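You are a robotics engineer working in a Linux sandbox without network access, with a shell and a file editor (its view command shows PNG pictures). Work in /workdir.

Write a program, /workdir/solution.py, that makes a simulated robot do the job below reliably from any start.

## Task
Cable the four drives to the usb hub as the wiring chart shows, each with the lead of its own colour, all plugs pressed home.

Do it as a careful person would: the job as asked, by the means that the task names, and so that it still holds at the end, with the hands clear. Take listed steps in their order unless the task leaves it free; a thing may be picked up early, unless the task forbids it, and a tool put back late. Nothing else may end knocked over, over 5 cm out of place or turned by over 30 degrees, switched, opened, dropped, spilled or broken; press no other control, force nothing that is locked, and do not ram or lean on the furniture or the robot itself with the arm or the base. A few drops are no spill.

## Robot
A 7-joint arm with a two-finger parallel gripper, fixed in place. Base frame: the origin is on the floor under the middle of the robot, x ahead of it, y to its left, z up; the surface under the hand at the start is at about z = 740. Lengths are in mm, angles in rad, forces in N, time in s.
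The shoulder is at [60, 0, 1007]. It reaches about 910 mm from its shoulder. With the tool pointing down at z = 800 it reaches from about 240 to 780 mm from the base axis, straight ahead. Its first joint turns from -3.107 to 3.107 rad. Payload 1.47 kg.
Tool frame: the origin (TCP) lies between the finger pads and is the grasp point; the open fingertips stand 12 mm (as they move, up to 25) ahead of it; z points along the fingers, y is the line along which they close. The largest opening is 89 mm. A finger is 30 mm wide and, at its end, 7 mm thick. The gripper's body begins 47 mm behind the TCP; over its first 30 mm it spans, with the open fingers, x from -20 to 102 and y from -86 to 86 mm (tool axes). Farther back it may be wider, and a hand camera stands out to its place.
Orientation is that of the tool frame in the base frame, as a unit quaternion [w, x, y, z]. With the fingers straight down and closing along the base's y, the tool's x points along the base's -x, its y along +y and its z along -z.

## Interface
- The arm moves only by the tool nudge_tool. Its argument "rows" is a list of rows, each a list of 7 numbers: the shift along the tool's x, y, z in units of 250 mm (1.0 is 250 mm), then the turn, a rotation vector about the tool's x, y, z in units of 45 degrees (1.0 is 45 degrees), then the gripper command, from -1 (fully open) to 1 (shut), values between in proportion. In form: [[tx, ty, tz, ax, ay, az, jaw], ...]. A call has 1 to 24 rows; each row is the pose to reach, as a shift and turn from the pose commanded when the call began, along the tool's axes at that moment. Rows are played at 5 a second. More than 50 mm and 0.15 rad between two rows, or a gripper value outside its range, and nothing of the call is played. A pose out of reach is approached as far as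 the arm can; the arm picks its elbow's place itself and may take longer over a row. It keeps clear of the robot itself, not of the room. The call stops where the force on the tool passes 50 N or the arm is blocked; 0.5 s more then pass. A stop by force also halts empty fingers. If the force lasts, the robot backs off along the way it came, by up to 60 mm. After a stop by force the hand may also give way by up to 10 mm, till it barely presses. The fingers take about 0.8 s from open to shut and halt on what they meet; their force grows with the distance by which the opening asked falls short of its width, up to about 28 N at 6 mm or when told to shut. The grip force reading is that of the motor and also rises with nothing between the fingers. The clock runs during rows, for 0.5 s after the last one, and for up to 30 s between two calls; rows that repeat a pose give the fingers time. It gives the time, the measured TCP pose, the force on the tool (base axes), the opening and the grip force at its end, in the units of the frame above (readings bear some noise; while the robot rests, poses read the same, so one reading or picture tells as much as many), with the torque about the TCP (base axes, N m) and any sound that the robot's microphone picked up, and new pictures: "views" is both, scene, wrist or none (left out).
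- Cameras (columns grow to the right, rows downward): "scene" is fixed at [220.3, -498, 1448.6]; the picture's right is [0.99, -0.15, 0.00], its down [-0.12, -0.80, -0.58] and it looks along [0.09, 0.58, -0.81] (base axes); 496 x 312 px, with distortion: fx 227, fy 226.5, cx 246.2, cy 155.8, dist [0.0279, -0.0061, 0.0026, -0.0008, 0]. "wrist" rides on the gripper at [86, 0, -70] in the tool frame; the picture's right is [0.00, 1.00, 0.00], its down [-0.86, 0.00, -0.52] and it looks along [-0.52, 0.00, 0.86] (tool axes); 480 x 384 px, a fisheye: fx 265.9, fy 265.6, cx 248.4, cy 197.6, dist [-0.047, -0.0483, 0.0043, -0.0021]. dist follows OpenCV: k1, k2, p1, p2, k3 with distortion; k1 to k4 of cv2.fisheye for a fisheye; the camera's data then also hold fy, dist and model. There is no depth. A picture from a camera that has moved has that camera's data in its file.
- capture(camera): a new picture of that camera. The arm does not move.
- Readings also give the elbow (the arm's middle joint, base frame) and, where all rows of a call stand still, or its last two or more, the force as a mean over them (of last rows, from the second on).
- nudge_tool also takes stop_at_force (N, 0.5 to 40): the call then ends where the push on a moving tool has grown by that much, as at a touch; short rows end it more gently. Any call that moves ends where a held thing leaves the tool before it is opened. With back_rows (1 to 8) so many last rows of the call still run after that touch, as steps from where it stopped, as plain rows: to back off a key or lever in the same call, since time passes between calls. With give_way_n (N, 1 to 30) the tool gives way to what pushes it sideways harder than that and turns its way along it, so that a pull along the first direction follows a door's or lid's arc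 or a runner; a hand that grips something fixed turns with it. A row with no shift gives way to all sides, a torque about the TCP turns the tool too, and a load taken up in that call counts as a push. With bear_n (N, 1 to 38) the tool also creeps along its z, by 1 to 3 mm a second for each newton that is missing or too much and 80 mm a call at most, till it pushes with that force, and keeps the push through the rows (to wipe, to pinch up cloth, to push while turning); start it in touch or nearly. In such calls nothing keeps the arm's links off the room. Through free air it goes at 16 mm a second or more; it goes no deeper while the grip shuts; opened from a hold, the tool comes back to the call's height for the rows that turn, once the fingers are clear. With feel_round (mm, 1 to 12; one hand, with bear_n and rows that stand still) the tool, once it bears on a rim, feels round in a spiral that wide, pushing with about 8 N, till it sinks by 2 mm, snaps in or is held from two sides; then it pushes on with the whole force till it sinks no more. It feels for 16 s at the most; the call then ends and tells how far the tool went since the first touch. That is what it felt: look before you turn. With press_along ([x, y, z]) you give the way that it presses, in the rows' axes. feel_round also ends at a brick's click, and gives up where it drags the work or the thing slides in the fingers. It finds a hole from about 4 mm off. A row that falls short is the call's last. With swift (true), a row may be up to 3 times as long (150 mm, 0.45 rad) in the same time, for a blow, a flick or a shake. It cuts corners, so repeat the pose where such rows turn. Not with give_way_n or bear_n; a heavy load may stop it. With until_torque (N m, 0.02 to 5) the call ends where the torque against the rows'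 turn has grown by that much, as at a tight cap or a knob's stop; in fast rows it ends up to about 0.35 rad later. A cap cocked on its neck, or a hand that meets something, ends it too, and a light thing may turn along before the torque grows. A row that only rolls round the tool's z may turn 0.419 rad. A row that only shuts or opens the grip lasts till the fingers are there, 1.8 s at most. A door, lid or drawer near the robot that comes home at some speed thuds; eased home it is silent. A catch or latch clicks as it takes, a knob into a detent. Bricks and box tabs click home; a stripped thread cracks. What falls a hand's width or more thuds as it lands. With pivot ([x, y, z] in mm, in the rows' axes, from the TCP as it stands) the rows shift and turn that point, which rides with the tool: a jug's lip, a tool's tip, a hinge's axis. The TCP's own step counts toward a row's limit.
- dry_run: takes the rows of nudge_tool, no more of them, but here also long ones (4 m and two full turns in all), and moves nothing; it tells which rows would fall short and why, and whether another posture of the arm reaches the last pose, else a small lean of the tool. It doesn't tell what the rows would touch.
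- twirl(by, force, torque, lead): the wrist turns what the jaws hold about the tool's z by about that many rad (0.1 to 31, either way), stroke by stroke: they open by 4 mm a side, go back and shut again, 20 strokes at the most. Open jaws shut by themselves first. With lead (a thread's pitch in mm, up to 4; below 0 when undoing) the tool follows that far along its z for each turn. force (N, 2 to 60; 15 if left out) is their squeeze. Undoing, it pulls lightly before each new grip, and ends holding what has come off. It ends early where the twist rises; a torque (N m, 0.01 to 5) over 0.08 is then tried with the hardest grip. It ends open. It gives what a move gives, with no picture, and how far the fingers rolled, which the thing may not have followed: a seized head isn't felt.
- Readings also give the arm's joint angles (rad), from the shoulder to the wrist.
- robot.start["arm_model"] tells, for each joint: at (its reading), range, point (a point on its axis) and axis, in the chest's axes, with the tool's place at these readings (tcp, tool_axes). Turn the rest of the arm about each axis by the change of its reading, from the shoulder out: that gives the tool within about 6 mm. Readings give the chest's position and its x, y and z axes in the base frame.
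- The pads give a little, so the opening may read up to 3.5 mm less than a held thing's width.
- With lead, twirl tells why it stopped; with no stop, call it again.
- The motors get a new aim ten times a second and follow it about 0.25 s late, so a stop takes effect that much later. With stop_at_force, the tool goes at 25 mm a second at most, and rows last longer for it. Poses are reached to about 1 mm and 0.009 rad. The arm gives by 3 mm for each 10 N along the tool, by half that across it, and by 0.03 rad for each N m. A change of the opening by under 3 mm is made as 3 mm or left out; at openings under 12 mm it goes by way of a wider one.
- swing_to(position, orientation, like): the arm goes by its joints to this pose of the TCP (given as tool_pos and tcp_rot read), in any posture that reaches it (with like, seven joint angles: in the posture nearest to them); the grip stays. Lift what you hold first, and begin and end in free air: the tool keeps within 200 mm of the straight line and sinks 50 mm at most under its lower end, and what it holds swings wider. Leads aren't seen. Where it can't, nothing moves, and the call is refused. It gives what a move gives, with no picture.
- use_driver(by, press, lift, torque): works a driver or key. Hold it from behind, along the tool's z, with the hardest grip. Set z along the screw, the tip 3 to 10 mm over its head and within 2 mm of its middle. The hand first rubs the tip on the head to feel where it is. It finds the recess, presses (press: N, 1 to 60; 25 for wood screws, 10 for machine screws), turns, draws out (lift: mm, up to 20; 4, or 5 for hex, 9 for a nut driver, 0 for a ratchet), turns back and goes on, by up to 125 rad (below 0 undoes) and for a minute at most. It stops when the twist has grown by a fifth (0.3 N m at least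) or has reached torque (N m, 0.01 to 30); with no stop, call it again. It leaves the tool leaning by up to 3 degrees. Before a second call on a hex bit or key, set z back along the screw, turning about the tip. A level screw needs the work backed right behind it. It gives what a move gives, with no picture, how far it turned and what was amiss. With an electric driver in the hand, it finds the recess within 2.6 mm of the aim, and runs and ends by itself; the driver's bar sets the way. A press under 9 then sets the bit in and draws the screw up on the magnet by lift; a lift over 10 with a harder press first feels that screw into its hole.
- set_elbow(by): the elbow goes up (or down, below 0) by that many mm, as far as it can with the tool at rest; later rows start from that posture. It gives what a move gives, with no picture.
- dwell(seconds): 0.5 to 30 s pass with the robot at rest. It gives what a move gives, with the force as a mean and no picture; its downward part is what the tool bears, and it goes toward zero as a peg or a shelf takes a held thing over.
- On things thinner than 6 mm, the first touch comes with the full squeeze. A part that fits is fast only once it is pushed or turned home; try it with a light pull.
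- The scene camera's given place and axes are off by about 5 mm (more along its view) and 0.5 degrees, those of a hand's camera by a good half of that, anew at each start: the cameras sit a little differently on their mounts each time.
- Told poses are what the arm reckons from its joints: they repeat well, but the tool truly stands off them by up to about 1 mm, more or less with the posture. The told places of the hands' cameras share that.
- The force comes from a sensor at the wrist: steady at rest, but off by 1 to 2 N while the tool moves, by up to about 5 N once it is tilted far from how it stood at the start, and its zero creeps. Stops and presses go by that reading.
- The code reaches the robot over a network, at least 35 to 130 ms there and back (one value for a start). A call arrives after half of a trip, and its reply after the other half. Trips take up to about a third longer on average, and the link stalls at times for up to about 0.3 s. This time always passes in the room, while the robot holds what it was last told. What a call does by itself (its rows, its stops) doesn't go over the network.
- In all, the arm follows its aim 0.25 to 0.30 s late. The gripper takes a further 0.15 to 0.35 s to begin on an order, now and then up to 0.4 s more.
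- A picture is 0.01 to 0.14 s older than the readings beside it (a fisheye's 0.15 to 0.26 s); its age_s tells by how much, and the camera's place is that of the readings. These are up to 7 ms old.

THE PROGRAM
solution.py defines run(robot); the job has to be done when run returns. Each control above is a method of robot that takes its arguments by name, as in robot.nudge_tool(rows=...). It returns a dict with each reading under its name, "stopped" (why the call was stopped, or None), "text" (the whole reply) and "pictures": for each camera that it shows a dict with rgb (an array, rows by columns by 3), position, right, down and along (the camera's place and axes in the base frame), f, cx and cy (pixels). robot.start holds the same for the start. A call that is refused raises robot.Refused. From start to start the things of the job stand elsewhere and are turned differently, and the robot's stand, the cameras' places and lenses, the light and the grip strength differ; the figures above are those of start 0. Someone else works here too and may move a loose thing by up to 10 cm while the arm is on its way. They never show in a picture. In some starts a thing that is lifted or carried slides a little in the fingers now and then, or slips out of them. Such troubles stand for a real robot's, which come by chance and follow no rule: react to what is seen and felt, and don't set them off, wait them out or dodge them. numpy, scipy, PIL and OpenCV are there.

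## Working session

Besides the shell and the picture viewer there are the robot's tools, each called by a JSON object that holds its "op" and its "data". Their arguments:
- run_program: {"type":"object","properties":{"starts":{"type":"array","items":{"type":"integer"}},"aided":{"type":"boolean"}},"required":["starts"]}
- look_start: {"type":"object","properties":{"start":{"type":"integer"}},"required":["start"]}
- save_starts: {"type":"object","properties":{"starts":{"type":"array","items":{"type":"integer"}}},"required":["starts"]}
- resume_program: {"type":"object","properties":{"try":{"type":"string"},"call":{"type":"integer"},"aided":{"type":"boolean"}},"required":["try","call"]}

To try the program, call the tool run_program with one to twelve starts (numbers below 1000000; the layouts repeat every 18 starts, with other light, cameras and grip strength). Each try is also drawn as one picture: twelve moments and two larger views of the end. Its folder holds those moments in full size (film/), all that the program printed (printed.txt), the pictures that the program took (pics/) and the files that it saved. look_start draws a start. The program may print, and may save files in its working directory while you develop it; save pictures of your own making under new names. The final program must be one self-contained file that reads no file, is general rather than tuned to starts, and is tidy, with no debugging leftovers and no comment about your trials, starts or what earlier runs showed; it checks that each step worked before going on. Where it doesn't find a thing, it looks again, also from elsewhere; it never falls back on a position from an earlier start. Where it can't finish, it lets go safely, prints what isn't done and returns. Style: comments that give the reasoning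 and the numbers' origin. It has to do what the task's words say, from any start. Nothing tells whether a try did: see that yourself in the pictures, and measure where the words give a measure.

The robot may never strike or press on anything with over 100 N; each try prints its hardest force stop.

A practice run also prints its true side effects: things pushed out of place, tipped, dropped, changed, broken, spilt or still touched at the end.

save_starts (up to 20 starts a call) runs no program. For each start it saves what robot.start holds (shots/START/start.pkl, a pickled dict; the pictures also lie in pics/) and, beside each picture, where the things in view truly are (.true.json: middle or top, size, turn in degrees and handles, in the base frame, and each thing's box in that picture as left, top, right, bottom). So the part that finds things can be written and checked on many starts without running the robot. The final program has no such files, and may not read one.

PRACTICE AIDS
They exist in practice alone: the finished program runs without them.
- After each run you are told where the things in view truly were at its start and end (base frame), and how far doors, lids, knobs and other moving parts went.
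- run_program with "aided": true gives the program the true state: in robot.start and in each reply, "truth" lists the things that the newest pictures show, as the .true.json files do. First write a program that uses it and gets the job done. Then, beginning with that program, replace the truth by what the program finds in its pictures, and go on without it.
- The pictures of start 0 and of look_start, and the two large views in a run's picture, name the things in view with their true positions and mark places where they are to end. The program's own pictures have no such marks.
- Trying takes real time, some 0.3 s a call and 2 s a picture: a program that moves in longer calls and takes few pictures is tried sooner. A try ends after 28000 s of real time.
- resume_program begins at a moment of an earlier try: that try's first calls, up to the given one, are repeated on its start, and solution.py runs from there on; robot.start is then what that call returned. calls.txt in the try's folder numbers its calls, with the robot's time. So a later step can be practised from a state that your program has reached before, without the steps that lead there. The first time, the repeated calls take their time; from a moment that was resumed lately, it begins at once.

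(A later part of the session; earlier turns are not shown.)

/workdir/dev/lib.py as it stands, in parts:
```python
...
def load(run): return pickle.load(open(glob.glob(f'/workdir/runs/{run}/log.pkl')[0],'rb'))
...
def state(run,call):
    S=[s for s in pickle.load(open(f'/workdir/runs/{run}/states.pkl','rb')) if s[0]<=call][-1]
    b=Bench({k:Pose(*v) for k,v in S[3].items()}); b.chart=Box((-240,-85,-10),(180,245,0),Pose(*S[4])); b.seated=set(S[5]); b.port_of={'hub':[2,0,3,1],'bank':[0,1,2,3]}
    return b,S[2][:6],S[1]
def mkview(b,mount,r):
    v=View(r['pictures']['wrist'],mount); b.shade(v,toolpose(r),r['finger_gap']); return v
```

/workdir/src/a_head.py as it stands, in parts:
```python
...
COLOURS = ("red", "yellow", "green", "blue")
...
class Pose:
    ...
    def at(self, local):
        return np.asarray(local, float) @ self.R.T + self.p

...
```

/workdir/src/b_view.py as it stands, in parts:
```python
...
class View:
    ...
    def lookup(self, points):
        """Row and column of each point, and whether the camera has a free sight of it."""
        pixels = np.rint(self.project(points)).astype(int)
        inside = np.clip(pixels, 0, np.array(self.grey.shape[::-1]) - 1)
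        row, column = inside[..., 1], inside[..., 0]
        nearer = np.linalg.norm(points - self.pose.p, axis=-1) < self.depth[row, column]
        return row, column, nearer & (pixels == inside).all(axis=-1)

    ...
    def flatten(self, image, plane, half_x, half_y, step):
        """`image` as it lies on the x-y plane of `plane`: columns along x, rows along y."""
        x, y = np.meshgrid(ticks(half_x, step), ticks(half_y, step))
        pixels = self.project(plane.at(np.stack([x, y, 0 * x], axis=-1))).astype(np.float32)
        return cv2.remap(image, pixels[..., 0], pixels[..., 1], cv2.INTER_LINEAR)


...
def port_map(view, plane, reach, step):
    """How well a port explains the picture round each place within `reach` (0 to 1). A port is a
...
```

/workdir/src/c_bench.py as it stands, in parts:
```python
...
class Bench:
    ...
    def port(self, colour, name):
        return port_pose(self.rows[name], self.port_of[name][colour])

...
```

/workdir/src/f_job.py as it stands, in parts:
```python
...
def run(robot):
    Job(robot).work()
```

```bash
cd /workdir && export OMP_NUM_THREADS=1 && cat > dev/forces.py <<'E'
import glob,re,sys,numpy as np
for f in sorted(glob.glob(f'/workdir/runs/{sys.argv[1]}/trace.txt')):
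    o=[]
    for l in open(f):
        F=np.linalg.norm(eval(re.search(r'F=(\[.*?\])',l)[1]))
        if ' swing' in l and F>float(sys.argv[2]) or F>52: o.append(f"{l.split()[0]}:{F:.0f}")
        if re.search(r'\] (?!snap|stopped)\w',l): o.append(l.split()[0]+':'+l.split('] ')[-1].strip()[:12])
    print(f.split('/')[-2],*o)
E
python3 dev/forces.py '021*' 6
cat > /tmp/a.py <<'E'
exec(open('/workdir/dev/lib.py').read())
from multiprocessing import Pool
def one(run):
    L=load(run); out=[]; b0,m,k=state(run,70)
    for s in pickle.load(open(f'/workdir/runs/{run}/states.pkl','rb')):
        if s[0]>726 and run[-1] in '08': continue
        k=s[1]; R=[r for n,r in L[k-6:k]]; views=[mkview(b0,m,r) for r in R]
        for c in range(4):
            for name in b0.rows:
                p=b0.port(c,name); full=any(t['name']==COLOURS[c]+' usb plug' and np.linalg.norm(p.at([0,0,13])-t['centre'])<7 for r in R for t in r['truth'])
                V=[v for v in views if v.lookup(p.p)[2]]
                sc=[float(port_map(v,p,2.5,0.5).max()) for v in V]; pa=[float(v.flatten(v.paint,p,1,2,1.0).max(axis=2).min()) for v in V]
                neck=[]
                for v in views:
                    r_,c_,s_=v.lookup(p.at([0,0,19]))
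                    if s_ and not v.alike[r_,c_,c]: neck.append(float(v.paint[r_,c_].max()))
                out.append((full,name,run,s[0],c,sum(a>0.55 for a in sc),sum(a>0.55 and b<0.6 for a,b in zip(sc,pa)),sum(n<0.3 for n in neck),len(neck)))
    return out
res=sum(Pool(2).map(one,['021_start0','021_start2','021_start3','021_start8','021_start17']),[])
for full in (True,False):
    for name in ('hub','bank'):
        X=[r for r in res if r[0]==full and r[1]==name]
        print(full,name,*[np.bincount([r[i] for r in X],minlength=7) for i in (5,6,7,8)])
print([r for r in res if r[0] and (r[6]>=1 or r[7]>=2)][:10])
E
python3 /tmp/a.py
```

```text
021_start0 2: 3: 4: 5: 7: 8: 10: 12: 14: 15: 16: 17: 19: 20: 22: 23: 25: 26: 28: 29: 30: 31: 32:stopped in r 33: 34: 36: 37: 39: 41: 42: 44: 46: 48: 49: 51: 53: 54: 56: 58: 59: 61: 63: 65: 66: 68: 70: 72: 73:stopped in r 74: 76: 77: 78: 79: 81: 82: 83: 84: 85: 86: 87: 88: 89: 90: 91: 92: 93: 94: 95: 97: 98: 99: 100: 101:stopped in r 102: 103: 104: 105: 106: 107:snap 108: 109: 110: 111: 112: 113: 115: 117: 119: 120: 122: 123: 125: 127: 128: 129: 130: 131: 133: 135: 137: 138: 139: 140: 142: 143: 145: 146: 147: 148: 150: 151: 152: 153: 154:stopped in r 155: 156: 157: 158: 160: 161: 162: 163: 164:stopped in r 165: 166: 167: 168: 170: 171: 172: 173: 174: 175: 176: 177: 179: 180: 181: 182: 183: 185: 186: 188: 189: 191: 193: 194: 196: 198: 199: 200: 201: 203: 205: 207: 209: 211: 212:stopped in r 214: 215: 216: 217: 218: 220: 221: 223: 224: 226: 228: 229: 231: 233: 234: 235: 236: 238: 240: 242: 243: 244: 246: 247: 249: 250: 251: 252: 253: 255: 256: 257: 258: 259:stopped in r 260: 261: 262: 263: 264:snap 265: 266: 267: 268: 269: 270: 271: 273: 274: 276: 278: 279: 281: 283: 285: 286: 287: 288: 289: 291: 293: 295: 296:stopped in r 297: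 298: 299: 301: 302: 303: 305: 306: 307: 308: 309: 311: 312: 313: 314: 315:stopped in r 316: 317: 318: 319:snap 320: 321: 322: 323: 324: 325: 326: 328: 330: 332: 333: 335: 336: 338: 340: 341: 343: 345: 347: 348: 349: 350: 352: 353: 354: 355: 357: 358: 359: 360: 362: 363: 364:stopped in r 365: 366: 367:snap 368: 369: 370: 371: 372: 373: 374: 376: 378: 379: 381: 383: 385: 386: 388: 389: 390: 391: 392: 394: 396: 398: 399:stopped in r 400: 401: 402: 404: 405: 406: 407: 409: 410: 411:stopped in r 412: 413: 414: 415: 416: 417: 419: 420: 422: 424: 426: 427: 429: 430: 432: 433: 434: 435: 436: 438: 440: 442: 443:stopped in r 444: 446: 447: 449: 450: 451: 452: 453: 454: 455: 456: 457: 458: 459: 460: 461: 462: 464: 465: 466: 467: 468:stopped in r 469: 470: 471: 473: 474: 475: 476:stopped in r 477: 478: 479: 481: 482: 483: 484:stopped in r 485: 486: 487: 488:snap 489: 490: 491: 492: 493: 494: 495: 497: 498: 500: 501: 503: 505: 506: 508: 510: 511: 512: 513: 515: 517: 519: 520:stopped in r 521: 523: 524: 525: 526: 528: 529: 530: 531: 532: 533:stopped in r 534: 535: 536: 537: 538: 539: 541: 542: 544: 546: 548: 549: 551: 552: 554: 555: 556: 558: 560: 562: 563:stopped in r 564: 566: 567: 569: 570: 571: 572: 574: 575: 576: 577: 578:stopped in r 579: 580: 581: 582: 583: 584: 585: 586: 588: 589: 590: 591: 592:stopped in r 593: 594: 595: 596: 597: 598: 599: 600: 602: 603: 604: 605: 606: 607: 608: 609: 610: 612: 613: 614: 615: 616:stopped in r 617: 618: 619: 620: 621: 622: 623: 625: 626: 627: 628: 629: 630: 631: 632: 633: 634: 635: 636: 637: 638: 639: 641: 642: 643: 644: 645: 646: 647: 648: 649: 651: 652: 653: 654: 655: 656: 657: 658: 660: 661: 662: 663: 664: 665: 666: 667: 669: 670: 671: 672: 673: 674: 675: 676: 678: 679: 680: 681: 682: 683: 684: 685: 686: 688: 689: 690: 691: 692: 693: 694: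 695: 697: 698: 699: 700: 701: 702: 703: 704: 705: 707: 708: 709: 710: 711: 712: 713: 714: 715: 716: 717: 718: 719: 720: 721: 722: 724: 726: 727: 728:stopped in r 729:24 729: 730:37 730: 731:pop 732: 733: 734: 735: 736: 738: 740: 742: 743: 745: 746: 748: 749: 750: 751: 752: 753: 755: 757: 758:stopped in r 760: 761: 762: 763: 765: 766: 768: 770: 771: 773: 775: 776: 778: 779: 780: 781: 782: 784: 786: 788: 789: 790: 791: 792: 794: 795: 797: 798: 799: 801: 802: 804: 806: 807: 809: 810: 811: 812: 813: 815: 817: 818: 821: 822: 823: 824: 825: 826: 827: 829: 830: 832: 833: 834: 836: 837: 839: 841: 842:
021_start17 2: 3: 4: 5: 7: 8: 10: 12: 13: 15: 16: 18: 19: 21: 22: 24: 25: 27: 28: 29: 30: 31:stopped in r 32: 33: 35: 36: 38: 39: 41: 43: 45: 46: 48: 49: 51: 53: 54: 56: 57: 59: 61: 63: 64: 66: 67: 68: 70: 72: 74: 75:stopped in r 76: 77: 78: 80: 81: 82: 83: 85: 86: 87: 88: 89: 90: 92: 93: 94:stopped in r 95: 96: 97: 98: 100: 101: 102:stopped in r 103: 104: 105: 106: 108: 109: 110:stopped in r 111: 112: 113: 114: 116: 117: 118: 119: 120:stopped in r 121: 122: 123: 124: 125: 126: 127: 128: 130: 131: 132: 133: 134:stopped in r 135: 136: 137: 138: 140: 141: 142: 143: 144:stopped in r 145: 146: 147: 148: 150: 151: 152:stopped in r 153: 154: 155: 156: 158: 159: 160: 161: 162:stopped in r 163: 164: 165: 166: 168: 169: 170: 171: 172:stopped in r 173: 174: 175: 176: 178: 179: 180:stopped in r 181: 182: 183: 184: 186: 187: 188: 189: 190:stopped in r 191: 192: 193: 194: 196: 197: 198: 199: 200:stopped in r 201: 202: 203: 204: 206: 207: 208:stopped in r 209: 210: 211: 212: 214: 215: 216: 217: 218: 219: 220:stopped in r 221: 223: 224: 225: 226: 227: 228: 229: 231: 232: 234: 235: 237: 238: 240: 241: 243: 245: 246: 247: 249: 251: 253: 254:stopped in r 255: 256: 257: 259: 260: 261: 262: 264: 265: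 266: 267: 268: 270: 271: 272: 273: 274:stopped in r 275: 276: 277: 278: 279: 280: 281:snap 282: 283: 284: 285: 286: 287: 288: 290: 292: 293: 295: 296: 298: 299: 301: 302: 304: 305: 306: 308: 310: 312: 313: 315: 316: 318: 319: 320: 321: 322: 323: 324: 325: 327: 328: 329:stopped in r 330: 331: 332: 333:snap 334: 335: 336: 337: 338: 339: 340: 341: 342: 344: 345: 347: 349: 351: 352: 354: 355: 357: 358: 359: 360: 361: 363: 365: 367: 368:stopped in r 369: 371: 372: 373: 374: 376: 377: 378: 379: 380: 381: 382: 383: 385: 386: 387:stopped in r 388: 389: 390: 391: 392: 393: 394:snap 395: 396: 397: 398: 399: 400: 401: 403: 405: 406: 408: 409: 411: 412: 414: 415: 417: 418: 419: 420: 422: 424: 426: 427: 429: 430: 431: 432: 435: 436: 437: 438: 439: 440: 442: 443: 445: 447: 449: 450: 452: 453: 455: 456: 457: 459: 461: 463: 464: 466: 467: 468: 469: 471: 472: 473: 474: 476: 477: 478:stopped in r 479: 480: 481: 482: 483:snap 484: 485: 486: 487: 488: 489: 490: 491: 493: 494: 496: 498: 500: 501: 503: 504: 506: 507: 508: 510: 512: 515: 516: 517: 518: 519: 521: 522: 524: 526: 528: 529: 531: 532: 534: 535: 536: 538: 540: 542: 543:stopped in r 544: 545: 546: 548: 549: 550: 551: 553: 554: 555:stopped in r 556: 557: 558: 559: 560: 561: 562: 564: 565: 567: 569: 571: 572: 574: 575: 577: 578: 579: 580: 581: 582: 583: 585: 587: 589: 590:stopped in r 591: 593: 594: 596: 597: 598: 599: 600: 601:stopped in r 602: 604: 605: 606: 607: 608: 609: 610: 611: 612: 614: 615: 617: 619: 621: 622: 624: 625: 627: 628: 629: 630: 631: 633: 635: 637: 638:stopped in r 639: 641: 642: 644: 645: 646: 647: 648: 649:stopped in r 650: 652: 653: 654: 655: 656: 657: 658: 659: 661: 662: 664: 666: 668: 669: 671: 672: 674: 675: 676: 677: 678: 680: 682: 684: 685:stopped in r 686: 687: 689: 690: 691: 692: 694: 695: 696: 697: 698: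 699: 700: 702: 703: 704: 705: 706:stopped in r 707: 708: 709: 710: 711: 712: 713:snap 714: 715: 716: 717: 718: 719: 720: 722: 723: 725: 726: 728: 729: 731: 733: 735: 736: 737: 738: 739: 741: 743: 745: 746:stopped in r 747: 748: 749: 751: 752: 754: 755: 756: 757: 758: 760: 761: 762:stopped in r 763: 764: 765: 766: 768: 769: 770:stopped in r 771: 772: 773: 774: 776: 777: 778: 779:stopped in r 780: 781: 782: 783:snap 784: 785: 786: 787: 788: 789: 790: 792: 794: 795: 797: 798: 800: 801: 803: 804: 806: 807: 808: 809: 810: 812: 814: 816: 817:stopped in r 818: 819: 820: 822: 823: 824: 825: 827: 828: 829:stopped in r 830: 831: 832: 833: 834: 835: 836: 838: 839: 841: 842: 844: 845: 847: 849: 851: 852: 853: 854: 855: 856: 857: 859: 861: 863: 864:stopped in r 865: 866: 868: 869: 871: 872: 873: 874: 875: 876: 877: 878: 879: 880: 882: 883: 884:stopped in r 885: 886: 887: 888: 889:snap 890: 891: 892: 893: 894: 895: 897: 898: 900: 901: 903: 905: 907: 908: 910: 911: 912: 914: 916: 918: 919: 920: 922: 923: 925: 926: 927: 928: 929: 931: 932: 933: 934: 935:stopped in r 936: 937: 938: 939: 940: 941: 942:snap 943: 944: 945: 946: 947: 948: 949: 950: 952: 954: 956: 957: 959: 960: 962: 963: 965: 966: 967: 968: 971: 972: 973: 974: 976: 977: 979: 980: 982: 984: 986: 987:
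021_start2 2: 3: 5: 6: 8: 9: 11: 12: 13: 15: 16: 17: 18: 20: 21: 23: 24: 26: 27: 29: 30: 31: 32: 33:stopped in r 34: 35: 37: 38: 40: 42: 43: 45: 47: 49: 50: 52: 54: 55: 57: 59: 60: 62: 64: 66: 67: 68: 69: 70: 72: 74: 76: 77:stopped in r 78: 80: 81: 82: 83: 85: 86: 87: 88: 89: 90: 91: 93: 94: 95: 96: 97:stopped in r 98: 99: 100: 101: 103: 104: 105:stopped in r 106: 107: 108: 109: 110:snap 111: 112: 113: 114: 115: 116: 118: 120: 122: 123: 125: 126: 128: 130: 131: 132: 133: 135: 137: 139: 140: 142: 143: 145: 146: 147: 148: 150: 151: 152:stopped in r 153: 154: 155: 156:snap 157: 158: 159: 160: 161: 162: 163: 164: 165: 167: 168: 170: 172: 173: 175: 177: 179: 180: 181: 182: 183: 184: 185: 187: 189: 191: 192:stopped in r 193: 194: 195: 197: 198: 199: 200: 202: 203: 204: 205: 206: 207: 208: 209: 211: 212: 213: 214: 215:stopped in r 216: 217: 218: 219: 220: 221:snap 222: 223: 224: 225: 226: 227: 228: 230: 232: 234: 235: 237: 238: 240: 242: 243: 244: 246: 248: 250: 251: 252: 253: 255: 256: 259: 260: 261: 262: 263: 264: 266: 268: 269: 271: 273: 275: 276: 278: 279: 280: 282: 284: 286: 287: 288: 290: 291: 292: 293: 295: 296: 297: 298: 300: 301: 302: 303: 304:stopped in r 305: 306: 307: 308:snap 309: 310: 311: 312: 313: 314: 315: 316: 318: 320: 321: 323: 325: 327: 328: 330: 331: 332: 333: 334: 335: 337: 339: 342: 343: 344: 345: 347: 348: 350: 352: 354: 355: 357: 358: 360: 361: 362: 363: 364: 366: 368: 371: 372: 373: 374: 376: 377: 379: 381: 383: 384: 386: 387: 389: 390: 392: 394: 396: 397:stopped in r 398: 399: 400: 402: 403: 404: 405: 407: 408: 409: 410:stopped in r 411: 412: 413: 414: 415: 416: 418: 420: 421: 423: 425: 427: 428: 430: 431: 432: 433: 434: 435: 437: 439: 441: 442:stopped in r 443: 444: 445: 447: 448: 449: 451: 452: 453: 454: 455: 456:stopped in r 457: 459: 460: 461: 462: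 463: 464: 465: 466: 467: 469: 471: 472: 474: 476: 478: 479: 481: 482: 483: 484: 485: 487: 489: 491: 492:stopped in r 493: 495: 496: 498: 499: 500: 501: 502: 503:stopped in r 504: 506: 507: 508: 509: 510: 511: 512: 513: 515: 517: 518: 520: 522: 524: 525: 527: 528: 529: 530: 532: 534: 536: 537:stopped in r 538: 539: 541: 542: 544: 545: 546:stopped in r 547: 548: 549: 550: 551: 552: 554: 556: 557: 559: 560: 562: 564: 565: 567: 568: 569: 570: 571: 572: 573: 574: 576: 578: 580: 581:stopped in r 582: 583: 585: 586: 588: 589: 590: 591: 592: 593: 595: 596: 597:stopped in r 598: 599: 600: 601:snap 602: 603: 604: 605: 606: 607: 609: 610: 612: 614: 615: 617: 619: 621: 622: 623: 624: 625: 627: 629: 631: 632:stopped in r 633: 635: 636: 638: 639: 640: 641: 642: 644:stopped in r 645: 646: 647: 648:stopped in r 649: 650: 651: 652: 653: 654: 655: 656:snap 657: 658: 659: 660: 661: 662: 663: 665: 666: 668: 670: 672: 673: 675: 676: 678: 679: 680: 681: 682: 683: 684: 686: 688: 690: 691: 693: 694: 696: 697: 698: 699: 700: 701: 703: 704: 705: 706: 707:stopped in r 708: 709: 710: 711: 712:snap 713: 714: 715: 716: 717: 718: 719: 721: 722: 724: 726: 728: 729: 731: 732: 734: 735: 736: 738: 740: 742: 743: 745: 746: 747: 748: 750: 751: 752: 753: 754: 756:stopped in r 757: 758: 759:stopped in r 760: 761: 762: 763:stopped in r 765:stopped in r 766: 767:stopped in r 768: 769: 770: 771:stopped in r 773:stopped in r 774: 775: 776: 777:stopped in r 778: 779: 780: 781: 782: 783: 784: 785: 786: 787:stopped in r 789:stopped in r 790: 791: 792: 793:stopped in r 794: 795: 796: 797:stopped in r 799:stopped in r 800: 801: 802: 803:stopped in r 804: 805: 806: 807:stopped in r 809:stopped in r 810: 811: 812: 813:stopped in r 814: 815: 816: 817: 818: 819: 820: 821: 822:stopped in r 824:stopped in r 825: 826: 827: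 828:stopped in r 829: 830: 831: 832:stopped in r 834:stopped in r 835: 836: 837: 838:stopped in r 839: 840: 841: 842: 843: 844: 845: 846: 847: 848: 849: 850: 851: 852: 853: 855: 856: 857:stopped in r 858: 859: 860: 861: 862: 863: 864: 865: 867: 868: 869: 870: 871:stopped in r 872: 873: 874: 875: 876: 877: 878: 879: 881: 882: 883: 884: 885:stopped in r 886: 887: 888: 889: 890: 891: 892: 893: 894: 895: 896: 897: 898: 900: 901: 902: 903:stopped in r 904: 905: 906: 907: 908: 909: 910: 911: 912: 913: 914: 916: 917: 918: 919: 920:stopped in r 921: 922: 923: 924: 925: 926: 927: 928: 929: 931: 932: 933: 934: 935: 936: 938: 939: 940: 941: 942: 944: 945: 947: 949: 951: 952: 954: 955:
021_start3 2: 4: 5: 7: 8: 10: 11: 13: 14: 16: 17: 19: 20: 22: 23: 25: 26: 27: 28: 29:stopped in r 30: 31: 33: 34: 36: 37: 39: 41: 43: 45: 46: 48: 50: 51: 53: 55: 57: 59: 61: 62: 63: 64: 65: 66: 67: 68: 70: 72: 74: 75:stopped in r 76: 77: 79: 80: 81: 82: 84: 85: 86: 87: 88: 90: 91: 92:stopped in r 93: 94: 95: 96: 97: 98:snap 99: 100: 101: 102: 103: 104: 105: 107: 109: 111: 112: 114: 115: 117: 119: 120: 121: 122: 124: 126: 128: 129: 130: 131: 133: 134: 137: 138: 139: 140: 141: 142: 144: 145: 147: 148: 150: 152: 154: 156: 157: 158: 159: 161: 163: 165: 166: 167: 168: 170: 171: 172: 173: 176: 177: 178: 179: 180: 181: 183: 184: 186: 187: 189: 191: 193: 195: 196: 197: 198: 199: 201: 203: 205: 206: 207: 208: 210: 211: 212: 213: 216: 217: 218: 219: 220: 221: 222: 224: 225: 227: 228: 230: 231: 232: 234: 236: 238: 239: 240: 242: 244: 246: 247: 248: 249: 251: 252: 253: 254: 256: 257: 258: 259: 260: 261: 262: 263: 265: 266: 267: 268: 269:stopped in r 270: 271: 272: 273: 274:snap 275: 276: 277: 278: 279: 280: 281: 282: 283: 285: 287: 289: 291: 293: 294: 296: 297: 298: 299: 300: 302: 304: 306: 307:stopped in r 308: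 309: 310: 312: 313: 314: 315: 317: 318: 319: 320: 321: 322: 323: 324: 326: 327: 328: 329: 330:stopped in r 331: 332: 333: 334: 335:snap 336: 337: 338: 339: 340: 341: 342: 344: 346: 348: 349: 351: 352: 354: 355: 357: 358: 360: 362: 364: 365: 366: 368: 369: 370: 371: 373: 374: 375: 376: 377: 379: 380: 381:stopped in r 382: 383: 384: 385:snap 386: 387: 388: 389: 390: 391: 392: 393: 394: 396: 397: 399: 401: 403: 405: 406: 408: 409: 410: 411: 412: 413: 415: 417: 419: 420:stopped in r 421: 422: 423: 425: 426: 428: 429: 430: 431: 432: 433: 434: 435: 437: 438: 439:stopped in r 440: 441: 442: 443: 444: 445:snap 446: 447: 448: 449: 450: 451: 452: 454: 455: 457: 458: 460: 461: 463: 465: 467: 468: 469: 470: 472: 474: 476: 477:stopped in r 478: 480: 481: 483: 484: 485: 486: 487: 489: 490: 491: 492: 493:stopped in r 494: 495: 496: 497: 498:snap 499: 500: 501:stopped in r 502: 503: 504: 505: 506: 507: 509: 511: 512: 514: 515: 517: 519: 521: 522: 523: 524: 526: 528: 530: 531:stopped in r 532: 533: 534: 536: 537: 538: 539: 541: 542: 543: 544: 545:stopped in r 546: 547: 548: 549: 550: 551: 553: 555: 556: 558: 559: 561: 563: 565: 566: 567: 568: 569: 571: 573: 575: 576:stopped in r 577: 578: 579: 581: 582: 583: 584: 586: 587: 588: 589:stopped in r 590: 592: 593: 594: 595: 596: 597: 598: 599: 601: 602: 604: 605: 607: 609: 611: 613: 614: 615: 616: 617: 619: 621: 623: 624:stopped in r 625: 627: 628: 630: 631: 632: 633: 634: 635: 637: 638: 639:stopped in r 640: 641: 642: 643: 644: 645:snap 646: 647: 648: 649: 650: 651: 652: 654: 656: 658: 660: 661: 663: 664: 666: 667: 668: 669: 670: 672: 674: 676: 678: 680: 681: 682: 683: 685: 686: 687: 688: 690: 691: 692: 693: 694: 696: 697: 698: 699: 700:stopped in r 701: 702: 703: 704:snap 705: 706: 707: 708: 709: 710: 711: 713: 714: 716: 717: 719: 721: 723: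 725: 726: 727: 728: 730:stopped in r 732:stopped in r 733:stopped in r 734: 735: 736: 738: 740: 742: 743: 745: 746: 748: 749: 752: 753: 754: 756: 758: 760: 762: 763: 765: 766:
021_start7 2: 3: 5: 6: 8: 10: 11: 12: 14: 15: 16: 17: 19: 20: 22: 23: 25: 26: 28: 30: 31: 33: 34: 35: 37: 38: 39: 41: 43: 44: 45: 46: 48: 49: 51: 52: 54: 55: 57: 59: 60: 62: 63: 64: 65: 67: 68: 70: 71: 73: 74: 75: 76: 78: 79: 81: 82: 84: 85: 87: 89: 90: 92: 93: 95: 97: 98: 99: 101: 102: 103: 104: 106: 107: 109: 110: 112: 113: 115:
021_start8 2: 3: 5: 6: 8: 10: 11: 13: 14: 15: 16: 18: 19: 21: 22: 24: 25: 27: 28: 29: 30: 31:stopped in r 32: 33: 35: 36: 38: 39: 41: 43: 45: 47: 48: 50: 52: 53: 55: 56: 58: 60: 62: 64: 65: 66: 67: 68: 70: 72: 74: 75:stopped in r 76: 78: 79: 81: 82: 83: 84: 85: 86: 88: 89: 90: 91:stopped in r 92: 93: 94: 95: 96: 97: 98:snap 99: 100: 101: 102: 103: 104: 105: 107: 109: 111: 112: 114: 115: 117: 118: 120: 121: 122: 123: 124: 126: 128: 130: 131: 132: 133: 135: 136: 137: 138: 140: 141: 142: 143: 145: 146: 147:stopped in r 148: 149: 150: 151: 152: 153:snap 154: 155: 156: 157: 158: 159: 160: 161: 163: 164: 166: 167: 169: 171: 173: 175: 176: 177: 178: 179: 180: 181: 182: 184: 186: 188: 189:stopped in r 190: 191: 192: 194: 195: 197: 198: 199: 200: 201: 202: 203: 205: 206: 207: 208: 209:stopped in r 210: 211: 212: 213: 214: 215:snap 216: 217: 218: 219: 220: 221: 222: 224: 226: 228: 229: 231: 232: 234: 235: 237: 238: 240: 242: 244: 245: 247: 248: 250: 251: 252: 253: 255: 256: 257: 258: 259:stopped in r 260: 261: 262: 263:snap 264: 265: 266: 267: 268: 269: 270: 272: 273: 275: 277: 279: 281: 282: 284: 285: 286: 287: 288: 289: 291: 293: 295: 296:stopped in r 297: 298: 299: 301: 302: 303: 304: 306: 307: 308: 309: 310: 311: 312: 313: 315: 316: 317:stopped in r 318: 319: 320: 321: 322:snap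 323: 324: 325: 326: 327: 328: 329: 331: 332: 334: 335: 337: 338: 340: 342: 344: 345: 346: 347: 348: 350: 352: 354: 355: 357: 358: 359: 360: 362: 363: 364: 365: 366: 368: 369: 370: 371:stopped in r 372: 373: 374: 375:snap 376: 377: 378: 379: 380: 381: 382: 383: 384: 386: 388: 389: 391: 392: 394: 396: 398: 399: 400: 401: 402: 404: 406: 408: 409:stopped in r 410: 411: 412: 414: 415: 416: 417: 419: 420: 421: 422: 423:stopped in r 424: 425: 426: 427: 428: 429: 430: 432: 434: 435: 437: 438: 440: 441: 443: 445: 446: 447: 448: 449: 451: 453: 455: 456:stopped in r 457: 458: 459: 461: 462: 464: 465: 466: 467: 468: 469: 470: 472: 473: 474:stopped in r 475: 476: 477: 478: 480: 481: 482: 483: 484:stopped in r 485: 486: 487: 488: 489: 490: 492: 493: 494: 495:stopped in r 496: 497: 498: 499: 501: 502: 503: 504: 505:stopped in r 506: 507: 508: 509: 511: 512: 513:stopped in r 514: 515: 516: 517: 519: 520: 521: 522: 523:stopped in r 524: 525: 526: 527: 529: 530: 531: 532: 533:stopped in r 534: 535: 536: 537: 539: 540: 541: 542:stopped in r 543: 544: 545: 546: 548: 549: 550: 551: 552:stopped in r 553: 554: 555: 556: 558: 559: 560: 561: 562:stopped in r 563: 564: 565: 566: 568: 569: 570: 571:stopped in r 572: 573: 574: 575: 577: 578: 579: 580:stopped in r 581: 582: 583: 584: 586: 587: 588:stopped in r 589: 590: 591: 592: 594: 595: 596: 597: 598: 599: 600:stopped in r 601: 603: 604: 605: 606: 607: 608: 609: 610: 612: 614: 615: 617: 618: 620: 622: 624: 625: 626: 627: 629: 631: 633: 634:stopped in r 635: 636: 637: 639: 640: 641: 642: 644: 645: 646:stopped in r 647: 648: 649: 650: 651: 652: 653: 655: 656: 658: 659: 661: 662: 664: 666: 668: 669: 670: 671: 672: 674: 676: 678: 679:stopped in r 680: 681: 682: 684: 685: 687: 688: 689: 690: 691: 692: 693: 694: 695: 697: 698: 699: 700: 701:stopped in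 r 702: 703: 704: 705: 706:snap 707: 708: 709: 710: 711: 712: 714: 715: 717: 718: 720: 722: 724: 726: 727: 728: 729: 731: 733:stopped in r 735:stopped in r 736:stopped in r 737: 738: 739: 740: 742: 744: 746: 748: 749: 751: 752: 754: 755: 756: 758: 760: 762: 764: 766: 767: 768: 770: 771: 774: 775: 776: 777: 778: 780: 781: 783: 784: 786: 788: 790: 792: 793: 794: 795: 797: 799: 801: 802: 803: 804: 806: 807: 810: 811: 812: 813: 814: 815: 817: 818: 820: 822: 824: 825: 827: 828: 830: 831: 832: 834: 836: 838: 839: 841: 842: 843: 844: 846: 847: 848: 849: 851: 852: 853:stopped in r 854: 855: 856: 857: 859: 860: 861: 862:stopped in r 863: 864: 865: 866: 868: 869: 870: 871: 872: 873: 874: 875: 877: 878: 879: 880: 881: 882: 883: 885: 886: 888: 889: 891: 892: 894: 896: 898: 899: 900: 901: 902: 903: 904: 906: 908: 910: 912: 914: 915:stopped in r 917: 918: 919: 920: 921: 922: 923: 925: 926: 928: 930: 932: 933: 935: 936:
True hub [25 46 42 12  4  0  0] [111  17   1   0   0   0   0] [100  29   0   0   0   0   0] [ 0  0  0  0 65 62  2]
True bank [10 37 40 31 21  2  0] [129  10   2   0   0   0   0] [139   2   0   0   0   0   0] [ 0 51 54 25 11  0  0]
False hub [ 0  7 17 23 62 38  4] [ 0  9 22 20 59 37  4] [ 0  6 15 17 58 48  7] [ 0  0  0  0 75 68  8]
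False bank [ 0  0  0  2 13 70 54] [ 0  4 21 44 68  2  0] [58 78  3  0  0  0  0] [ 0 25 57 48  9  0  0]
[(True, 'hub', '021_start2', 733, 0, 2, 1, 0, 4), (True, 'hub', '021_start2', 956, 3, 2, 1, 0, 4), (True, 'bank', '021_start2', 956, 3, 1, 1, 0, 1), (True, 'hub', '021_start3', 295, 3, 2, 1, 0, 4), (True, 'bank', '021_start3', 356, 1, 2, 1, 0, 2), (True, 'hub', '021_start3', 356, 3, 2, 1, 0, 4), (True, 'bank', '021_start3', 407, 1, 1, 1, 0, 2), (True, 'hub', '021_start3', 407, 3, 1, 1, 0, 4), (True, 'bank', '021_start3', 466, 1, 1, 1, 0, 2), (True, 'bank', '021_start3', 520, 1, 2, 1, 0, 2)]
```

```bash
cd /workdir && wc -l src/*.py && cat src/a_head.py && cat dev/build.sh
```

```text
  153 src/a_head.py
  195 src/b_view.py
  394 src/c_bench.py
  158 src/d_arm.py
  237 src/e_plan.py
  372 src/f_job.py
 1509 total
"""Cable four drives to a USB hub as the wiring chart shows."""
import collections
import dataclasses
import itertools

import cv2
import numpy as np
from scipy.optimize import least_squares
from scipy.spatial import cKDTree
from scipy.spatial.transform import Rotation
from scipy.special import erf

UP = np.array([0.0, 0.0, 1.0])
COLOURS = ("red", "yellow", "green", "blue")

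# Sizes of the things (mm), measured in close pictures and by touch.
TABLE_Z = 740.0                             # as told; refined from the ports' height
HUB_SIZE = (176.0, 90.0, 48.0)
HUB_MIDDLE = 4.5                            # the hub's middle lies so far behind its ports
DRIVE_SIZE = (21.0, 112.0, 90.0)            # the height is that over the table
RACK_SIZE = (176.0, 124.0, 40.0)
BANK_MIDDLE = 32.3                          # the drives' middle lies so far behind their ports
PORT_X = np.array([-63.0, -21.0, 21.0, 63.0])   # same pitch on the hub and on the bank
DIGIT_Y, DIGIT_HEIGHT = -26.0, 14.5         # the numbers printed before the hub's ports
SHELL, BODY, NECK = 10.0, 24.0, 10.0        # a plug's three stiff parts, from its tip
PLUG_LENGTH = SHELL + BODY + NECK
PLUG_WIDTH, PLUG_THICK, NECK_WIDTH = 16.0, 9.0, 6.0
# A plug's axes start at its tip: x is the way it points, y its width, z its thickness.
PLUG_MIDDLE = np.array([-SHELL - BODY / 2, 0.0, 0.0])
PLUG_TAIL = np.array([-PLUG_LENGTH, 0.0, 0.0])
CABLE_RADIUS = 2.0
CABLE_REACH = 215.0                         # of its 290 mm, what is left between two tight bends

# The hand, in tool axes.
FINGER_TIP, FINGER_HALF = 24.8, 15.0        # fingertips at small openings; half a finger's width
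FULL_GAP = 89.0
GRASP_PLAY = 12.0                           # the fingers come down so much wider than the plug
TIP_CLEARANCE = 0.7                         # and shut so far over the table
CAMERA_AT = np.array([86.0, 0.0, -70.0])
GIVE = 0.7                                  # mm that the aim must go on for each N of push


class Trouble(Exception):
    """A step did not work; the text says what was seen or felt."""


# ---------------------------------------------------------------- geometry

def unit(v):
    v = np.asarray(v, float)
    return v / (np.linalg.norm(v, axis=-1, keepdims=True) + 1e-12)


def turn(rotation_vector):
    return Rotation.from_rotvec(rotation_vector).as_matrix()


def level(heading):
    return np.array([np.cos(heading), np.sin(heading), 0.0])


def heading_of(v):
    return float(np.arctan2(v[1], v[0]))


def wrap(angle):
    return (angle + np.pi) % (2 * np.pi) - np.pi


def crossing(a, b, c, d):
    """Whether the lines a-b and c-d cross, seen from above."""
    return bool(np.cross(b - a, c - a)[2] * np.cross(b - a, d - a)[2] < 0 > np.cross(d - c, a - c)[2] * np.cross(d - c, b - c)[2])


def leaning(heading, lean):
    """Tool axes with the camera toward `heading`, the fingers `lean` degrees from down toward it."""
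    ahead, a = level(heading), np.radians(lean)
    x, z = ahead * np.cos(a) + UP * np.sin(a), ahead * np.sin(a) - UP * np.cos(a)
    return np.column_stack([x, np.cross(z, x), z])


class Pose:
    """A place p and axes R (its columns x, y, z)."""

    def __init__(self, p, R):
        self.p, self.R = np.array(p, float), np.array(R, float)
        self.x, self.y, self.z = self.R.T

    @staticmethod
    def flat(p, heading):
        return Pose(p, np.column_stack([level(heading), level(heading + np.pi / 2), UP]))

    def at(self, local):
        return np.asarray(local, float) @ self.R.T + self.p

    def local(self, points):
        return (np.asarray(points, float) - self.p) @ self.R

    def shifted(self, by):
        return Pose(self.p + by, self.R)

    def inverse(self):
        return Pose(-self.R.T @ self.p, self.R.T)

    def __matmul__(self, other):
        return Pose(self.at(other.p), self.R @ other.R)


class Box:
    """The space from `low` to `high` in the axes of `pose`."""

    def __init__(self, low, high, pose=Pose(np.zeros(3), np.eye(3))):
        self.low, self.high, self.pose = np.array(low, float), np.array(high, float), pose

    def distance(self, points):
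        """Signed: below zero inside."""
        local = self.pose.local(points)
        out = np.maximum(self.low - local, local - self.high)
        most = np.maximum(np.maximum(out[..., 0], out[..., 1]), out[..., 2])
        out = np.maximum(out, 0)
        return np.sqrt(np.einsum("...i,...i", out, out)) + np.minimum(most, 0)

    def corners(self):
        return self.pose.at(list(itertools.product(*zip(self.low, self.high))))

    def range_from(self, eye, rays, grown):
        """How far each ray goes till it meets the box, made larger by `grown` (inf: it misses)."""
        start, way = self.pose.local(eye), (rays @ self.pose.R).T + 1e-12
        a, b = (self.low - grown - start)[:, None] / way, (self.high + grown - start)[:, None] / way
        enter, leave = np.minimum(a, b).max(axis=0), np.maximum(a, b).min(axis=0)
        return np.where((enter < leave) & (enter > 0), enter, np.inf)


PLUG_BODY = Box((-SHELL - BODY, -PLUG_WIDTH / 2, -PLUG_THICK / 2), (-SHELL, PLUG_WIDTH / 2, PLUG_THICK / 2))
PLUG_CORNERS = np.vstack([PLUG_BODY.corners(), Box((-SHELL, -6, -2.25), (0, 6, 2.25)).corners()])


def hand_balls(gap):
    """The hand as balls (x, y, z, radius) in tool axes; the first FINGER_BALLS are the fingers."""
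    def pair(xs, y, zs, radius):
        return [(x, side * y, z, radius) for x in xs for z in zs for side in (-1, 1)]

    return np.array(pair((-11.5, -4, 4, 11.5), gap / 2 + 3.5, (21.3, 13), 3.5)
                    + pair((-9, 0, 9), gap / 2 + 6, (2, -9), 6.5)
                    + pair((-7, 7), gap / 2 + 12, (-21,), 11) + pair((-6, 6), gap / 2 + 26, (-38,), 12)   # knuckles
                    + pair((-12, 12), 46, (-55,), 8) + pair((0,), 14, (-67,), 21) + pair((0,), 40, (-67,), 21)
                    + pair((0,), 24, (-110,), 38) + [(0, 0, z, 43) for z in (-155, -200, -245)]          # wrist
                    + pair((86,), 10, (-72,), 21) + [(65, 0, -110, 16)])                                 # camera


FINGER_BALLS = 28


#!/bin/bash
# dev/build.sh [extra.py]: dev build with logging;  dev/build.sh final: clean build
cd /workdir
if [ "$1" = final ]; then cat src/*.py | grep -v 'DBG' > solution.py; else cat src/*.py $1 dev/devtail.py > solution.py; fi
python3 -m py_compile solution.py && wc -l solution.py
```

```bash
cd /workdir && cat src/b_view.py
```

```text
# ---------------------------------------------------------------- pictures

class View:
    """One picture with its camera. `mount` corrects the told camera: a shift (mm) and a turn
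    (mrad) in its own axes."""

    def __init__(self, picture, mount=np.zeros(6)):
        self.rgb = np.asarray(picture["rgb"])
        self.told = Pose(picture["position"], np.column_stack([picture[k] for k in ("right", "down", "along")]))
        self.focal = np.array([picture["f"], picture.get("fy", picture["f"])])
        self.centre = np.array([picture["cx"], picture["cy"]])
        self.dist = np.array(picture.get("dist", np.zeros(5)), float)
        self.fisheye = picture.get("model") == "fisheye"
        self.grey = self.rgb.astype(np.float32) @ np.float32([0.30, 0.59, 0.11])
        self.paint, self.cable = colour_maps(self.rgb)
        self.depth = self.alike = None              # see Bench.shade
        self.remount(mount)

    def remount(self, mount):
        self.pose = self.told @ Pose(mount[:3], turn(mount[3:] / 1000))

    def _radius(self, angle):
        return angle * np.polyval([*self.dist[3::-1], 1.0], angle * angle)

    def project(self, points):
        """Pixels of points; those outside the lens's field land far outside the picture."""
        x, y, z = np.moveaxis(self.pose.local(points), -1, 0)
        side = np.hypot(x, y) + 1e-9
        angle = np.arctan2(side, z)
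        if self.fisheye:
            gain = self._radius(angle) / side
            u, v = x * gain, y * gain
        else:
            k1, k2, p1, p2, k3 = self.dist
            x, y = x / np.maximum(z, 1), y / np.maximum(z, 1)
            r2 = x * x + y * y
            gain = 1 + r2 * (k1 + r2 * (k2 + r2 * k3))
            u = x * gain + 2 * p1 * x * y + p2 * (r2 + 2 * x * x)
            v = y * gain + 2 * p2 * x * y + p1 * (r2 + 2 * y * y)
        pixels = np.stack([u, v], axis=-1) * self.focal + self.centre
        return np.where((angle < 1.05)[..., None], pixels, -1000.0)    # the fisheye's rim

    def rays(self, pixels):
        """Directions of the hand camera's pixels."""
        flat = (np.asarray(pixels, float) - self.centre) / self.focal
        angles = np.linspace(0, 1.25, 500)
        angle = np.interp(np.linalg.norm(flat, axis=-1), self._radius(angles), angles)[..., None]
        return np.concatenate([unit(flat) * np.sin(angle), np.cos(angle)], axis=-1) @ self.pose.R.T

    def lookup(self, points):
        """Row and column of each point, and whether the camera has a free sight of it."""
        pixels = np.rint(self.project(points)).astype(int)
        inside = np.clip(pixels, 0, np.array(self.grey.shape[::-1]) - 1)
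        row, column = inside[..., 1], inside[..., 0]
        nearer = np.linalg.norm(points - self.pose.p, axis=-1) < self.depth[row, column]
        return row, column, nearer & (pixels == inside).all(axis=-1)

    def pixel_size(self, point):
        return np.linalg.norm(point - self.pose.p) / self.focal[0]

    def flatten(self, image, plane, half_x, half_y, step):
        """`image` as it lies on the x-y plane of `plane`: columns along x, rows along y."""
        x, y = np.meshgrid(ticks(half_x, step), ticks(half_y, step))
        pixels = self.project(plane.at(np.stack([x, y, 0 * x], axis=-1))).astype(np.float32)
        return cv2.remap(image, pixels[..., 0], pixels[..., 1], cv2.INTER_LINEAR)


def ticks(half, step):
    n = int(round(half / step))
    return np.arange(-n, n + 1) * step


def colour_maps(rgb):
    """Two maps for each of COLOURS: how surely a pixel has that paint (0 to 1), and whether it may
    be cable. Both go by ratios of channels, which do not change in shade."""
    darkest = rgb[::3, ::3].min(axis=2)
    haze = np.percentile(darkest[darkest > 3], 2)   # stray light, which the black fingers show
    image = np.maximum(rgb.astype(np.float32) - 0.6 * haze, 0) + 4     # 4 keeps the grain of black things colourless
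    lit = image[::3, ::3][image[::3, ::3].min(axis=2) > 70]
    if len(lit):                                    # most of the room is grey: take out the cast
        image /= np.median(lit / lit.mean(axis=1, keepdims=True), axis=0) ** 0.7
    image = cv2.GaussianBlur(image, (0, 0), 0.5)
    glare = np.clip(image.max(axis=2) - 135, 0, 0.6 * image.min(axis=2))       # white light off a glossy face
    r, g, b = np.moveaxis(np.log(image - glare[..., None]), -1, 0)
    # Each bound lies midway between the plugs and the likest other thing (mat, card, floor).
    margins = (np.minimum(r - g - 0.55, r - b - 0.45),
               np.minimum(np.minimum(r, g) - b - 0.60, 2 * (0.45 - np.abs(r - g - 0.1))),
               np.minimum(1.5 * (g - (r + b) / 2 - 0.3), 2 * np.minimum(g - r - 0.15, g - b - 0.05)),
               np.minimum(b - r - 0.75, 2 * (b - g - 0.15)))
    paint = np.clip(0.5 + np.stack(margins, axis=-1) / 0.5, 0, 1).astype(np.float32)
    # A cable is so thin that blur pales it: it counts where it is more tinted than its surroundings.
    tint = (r - (g + b) / 2) + 0.866j * (g - b)
    around = [cv2.medianBlur(np.uint8(np.clip(128 + 100 * part, 0, 255)), 21) / 100 - 1.28
              for part in (tint.real, tint.imag)]
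    extra = tint - around[0] - 1j * around[1]
    cable = []
    for hue in np.radians([0, 50, 140, 215]):
        own, added = tint * np.exp(-1j * hue), extra * np.exp(-1j * hue)
        cable.append((own.real > 0.15) & (added.real > 0.22) & (np.abs(np.angle(added)) < 0.43))
    return paint, (np.stack(cable, axis=-1) & (rgb.max(axis=2) > 35)[..., None]) | (paint > 0.5)


def peak(score, step):
    """The best value of a map and its place from the map's middle, between the samples."""
    row, column = np.unravel_index(np.argmax(score), score.shape)
    place = []
    for line, i in ((score[row], column), (score[:, column], row)):
        between = 0.0
        if 0 < i < len(line) - 1:
            between = 0.5 * (line[i - 1] - line[i + 1]) / (line[i - 1] - 2 * line[i] + line[i + 1] - 1e-9)
        place.append((i + between - (len(line) - 1) / 2) * step)
    return float(score[row, column]), np.array([*place, 0.0])


def best_turn(guess, degrees, score_map, step):
    """Search a pattern on the level plane `guess`, turned by each of `degrees`: (score, pose)."""
    found = []
    for angle in degrees:
        plane = Pose(guess.p, turn(UP * np.radians(angle)) @ guess.R)
        score, place = peak(score_map(plane), step)
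        found.append((score, Pose(plane.at(place), plane.R)))
    return max(found, key=lambda f: f[0])


def find_bank(view, guess, reach, degrees):
    """Four bars side by side, one of each colour. The pose is that of their row of ports."""
    step = 3.0

    def score_map(plane):
        bars = cv2.blur(view.flatten(view.paint, plane, reach + 80, reach + 60, step),
                        (int(DRIVE_SIZE[0] / step), int(DRIVE_SIZE[1] / step)))
        slots = np.max([np.roll(bars, -int(x / step), axis=1) for x in PORT_X], axis=0)
        return slots.prod(axis=2) ** 0.25

    score, middle = best_turn(guess.shifted(guess.y * BANK_MIDDLE), degrees, score_map, step)
    return score, middle.shifted(-middle.y * BANK_MIDDLE)


def digit_picture(digit, height, step, half_x, half_y):
    """A white digit on black, laid out as View.flatten gives it."""
    fine = 4
    size = (len(ticks(half_x, step)), len(ticks(half_y, step)))
    sheet = np.zeros((300, 300), np.uint8)
    cv2.putText(sheet, str(digit), (60, 240), cv2.FONT_HERSHEY_SIMPLEX, 8, 255, 32)
    x, y, w, h = cv2.boundingRect(sheet)
    scale = fine * height / step / h
    warp = [[scale, 0, fine * size[0] / 2 - scale * (x + w / 2)], [0, -scale, fine * size[1] / 2 + scale * (y + h / 2)]]
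    large = cv2.warpAffine(sheet, np.array(warp), (fine * size[0], fine * size[1]))
    return cv2.GaussianBlur(cv2.resize(large, size, interpolation=cv2.INTER_AREA).astype(np.float32), (0, 0), 1.0)


def find_hub(view, guess, reach, degrees):
    """The numbers 1 to 4 in a row. The pose is that of the row of ports, x from 1 to 4."""
    digits = [digit_picture(d, DIGIT_HEIGHT, 1.0, 12, 11) for d in (1, 2, 3, 4)]
    plain = view.grey * (1 - 0.6 * view.paint.max(axis=2))      # bright leads are no digits

    def score_map(plane):
        flat = cv2.GaussianBlur(view.flatten(plain, plane, reach + PORT_X[-1] + 12, reach + 11, 1.0), (0, 0), 0.7)
        parts = [flat[:, first:first + 2 * reach + 25] for first in (PORT_X - PORT_X[0]).astype(int)]
        return np.mean([cv2.matchTemplate(part, digit, cv2.TM_CCOEFF_NORMED) for part, digit in zip(parts, digits)], axis=0)

    score, middle = best_turn(guess.shifted(guess.y * DIGIT_Y), degrees, score_map, 1.0)
    return score, middle.shifted(-middle.y * DIGIT_Y)


def port_map(view, plane, reach, step):
    """How well a port explains the picture round each place within `reach` (0 to 1). A port is a
    13 x 5.5 mm slot in a thin rim; either may glint or be dark, so both brightnesses are free."""
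    half_x, half_y = 6.0, 10.0
    x, y = np.meshgrid(ticks(half_x, step), ticks(half_y, step))
    blur = 1.3 * view.pixel_size(plane.p)

    def patch(a, b):
        return (erf((a - x) / blur) + erf((a + x) / blur)) * (erf((b - y) / blur) + erf((b + y) / blur))

    shapes = np.stack([1 + 0 * x, x, y, patch(2.75, 6.5), patch(3.5, 7.25)], axis=-1)
    basis = np.linalg.qr(shapes.reshape(-1, 5))[0].T.reshape(5, *x.shape).astype(np.float32)
    flat = view.flatten(view.grey, plane, half_x + reach, half_y + reach, step)
    flat -= flat.mean()
    parts = [cv2.matchTemplate(flat, b, cv2.TM_CCORR) ** 2 for b in basis]
    whole = cv2.matchTemplate(flat * flat, np.ones_like(basis[0]), cv2.TM_CCORR) - sum(parts[:3])
    return (parts[3] + parts[4]) / (np.maximum(whole, 0) + 2.0 * x.size)     # the sum is for the grain


def port_pose(row, index):
    return row.shifted(row.x * PORT_X[index])


def find_ports(view, guess, indices, reach, degrees):
    """The pose of a row of ports from those of them that are named."""
    step = 0.5
    return best_turn(guess, degrees, lambda plane: np.mean(
        [port_map(view, port_pose(plane, i), reach, step) for i in indices], axis=0), step)
```

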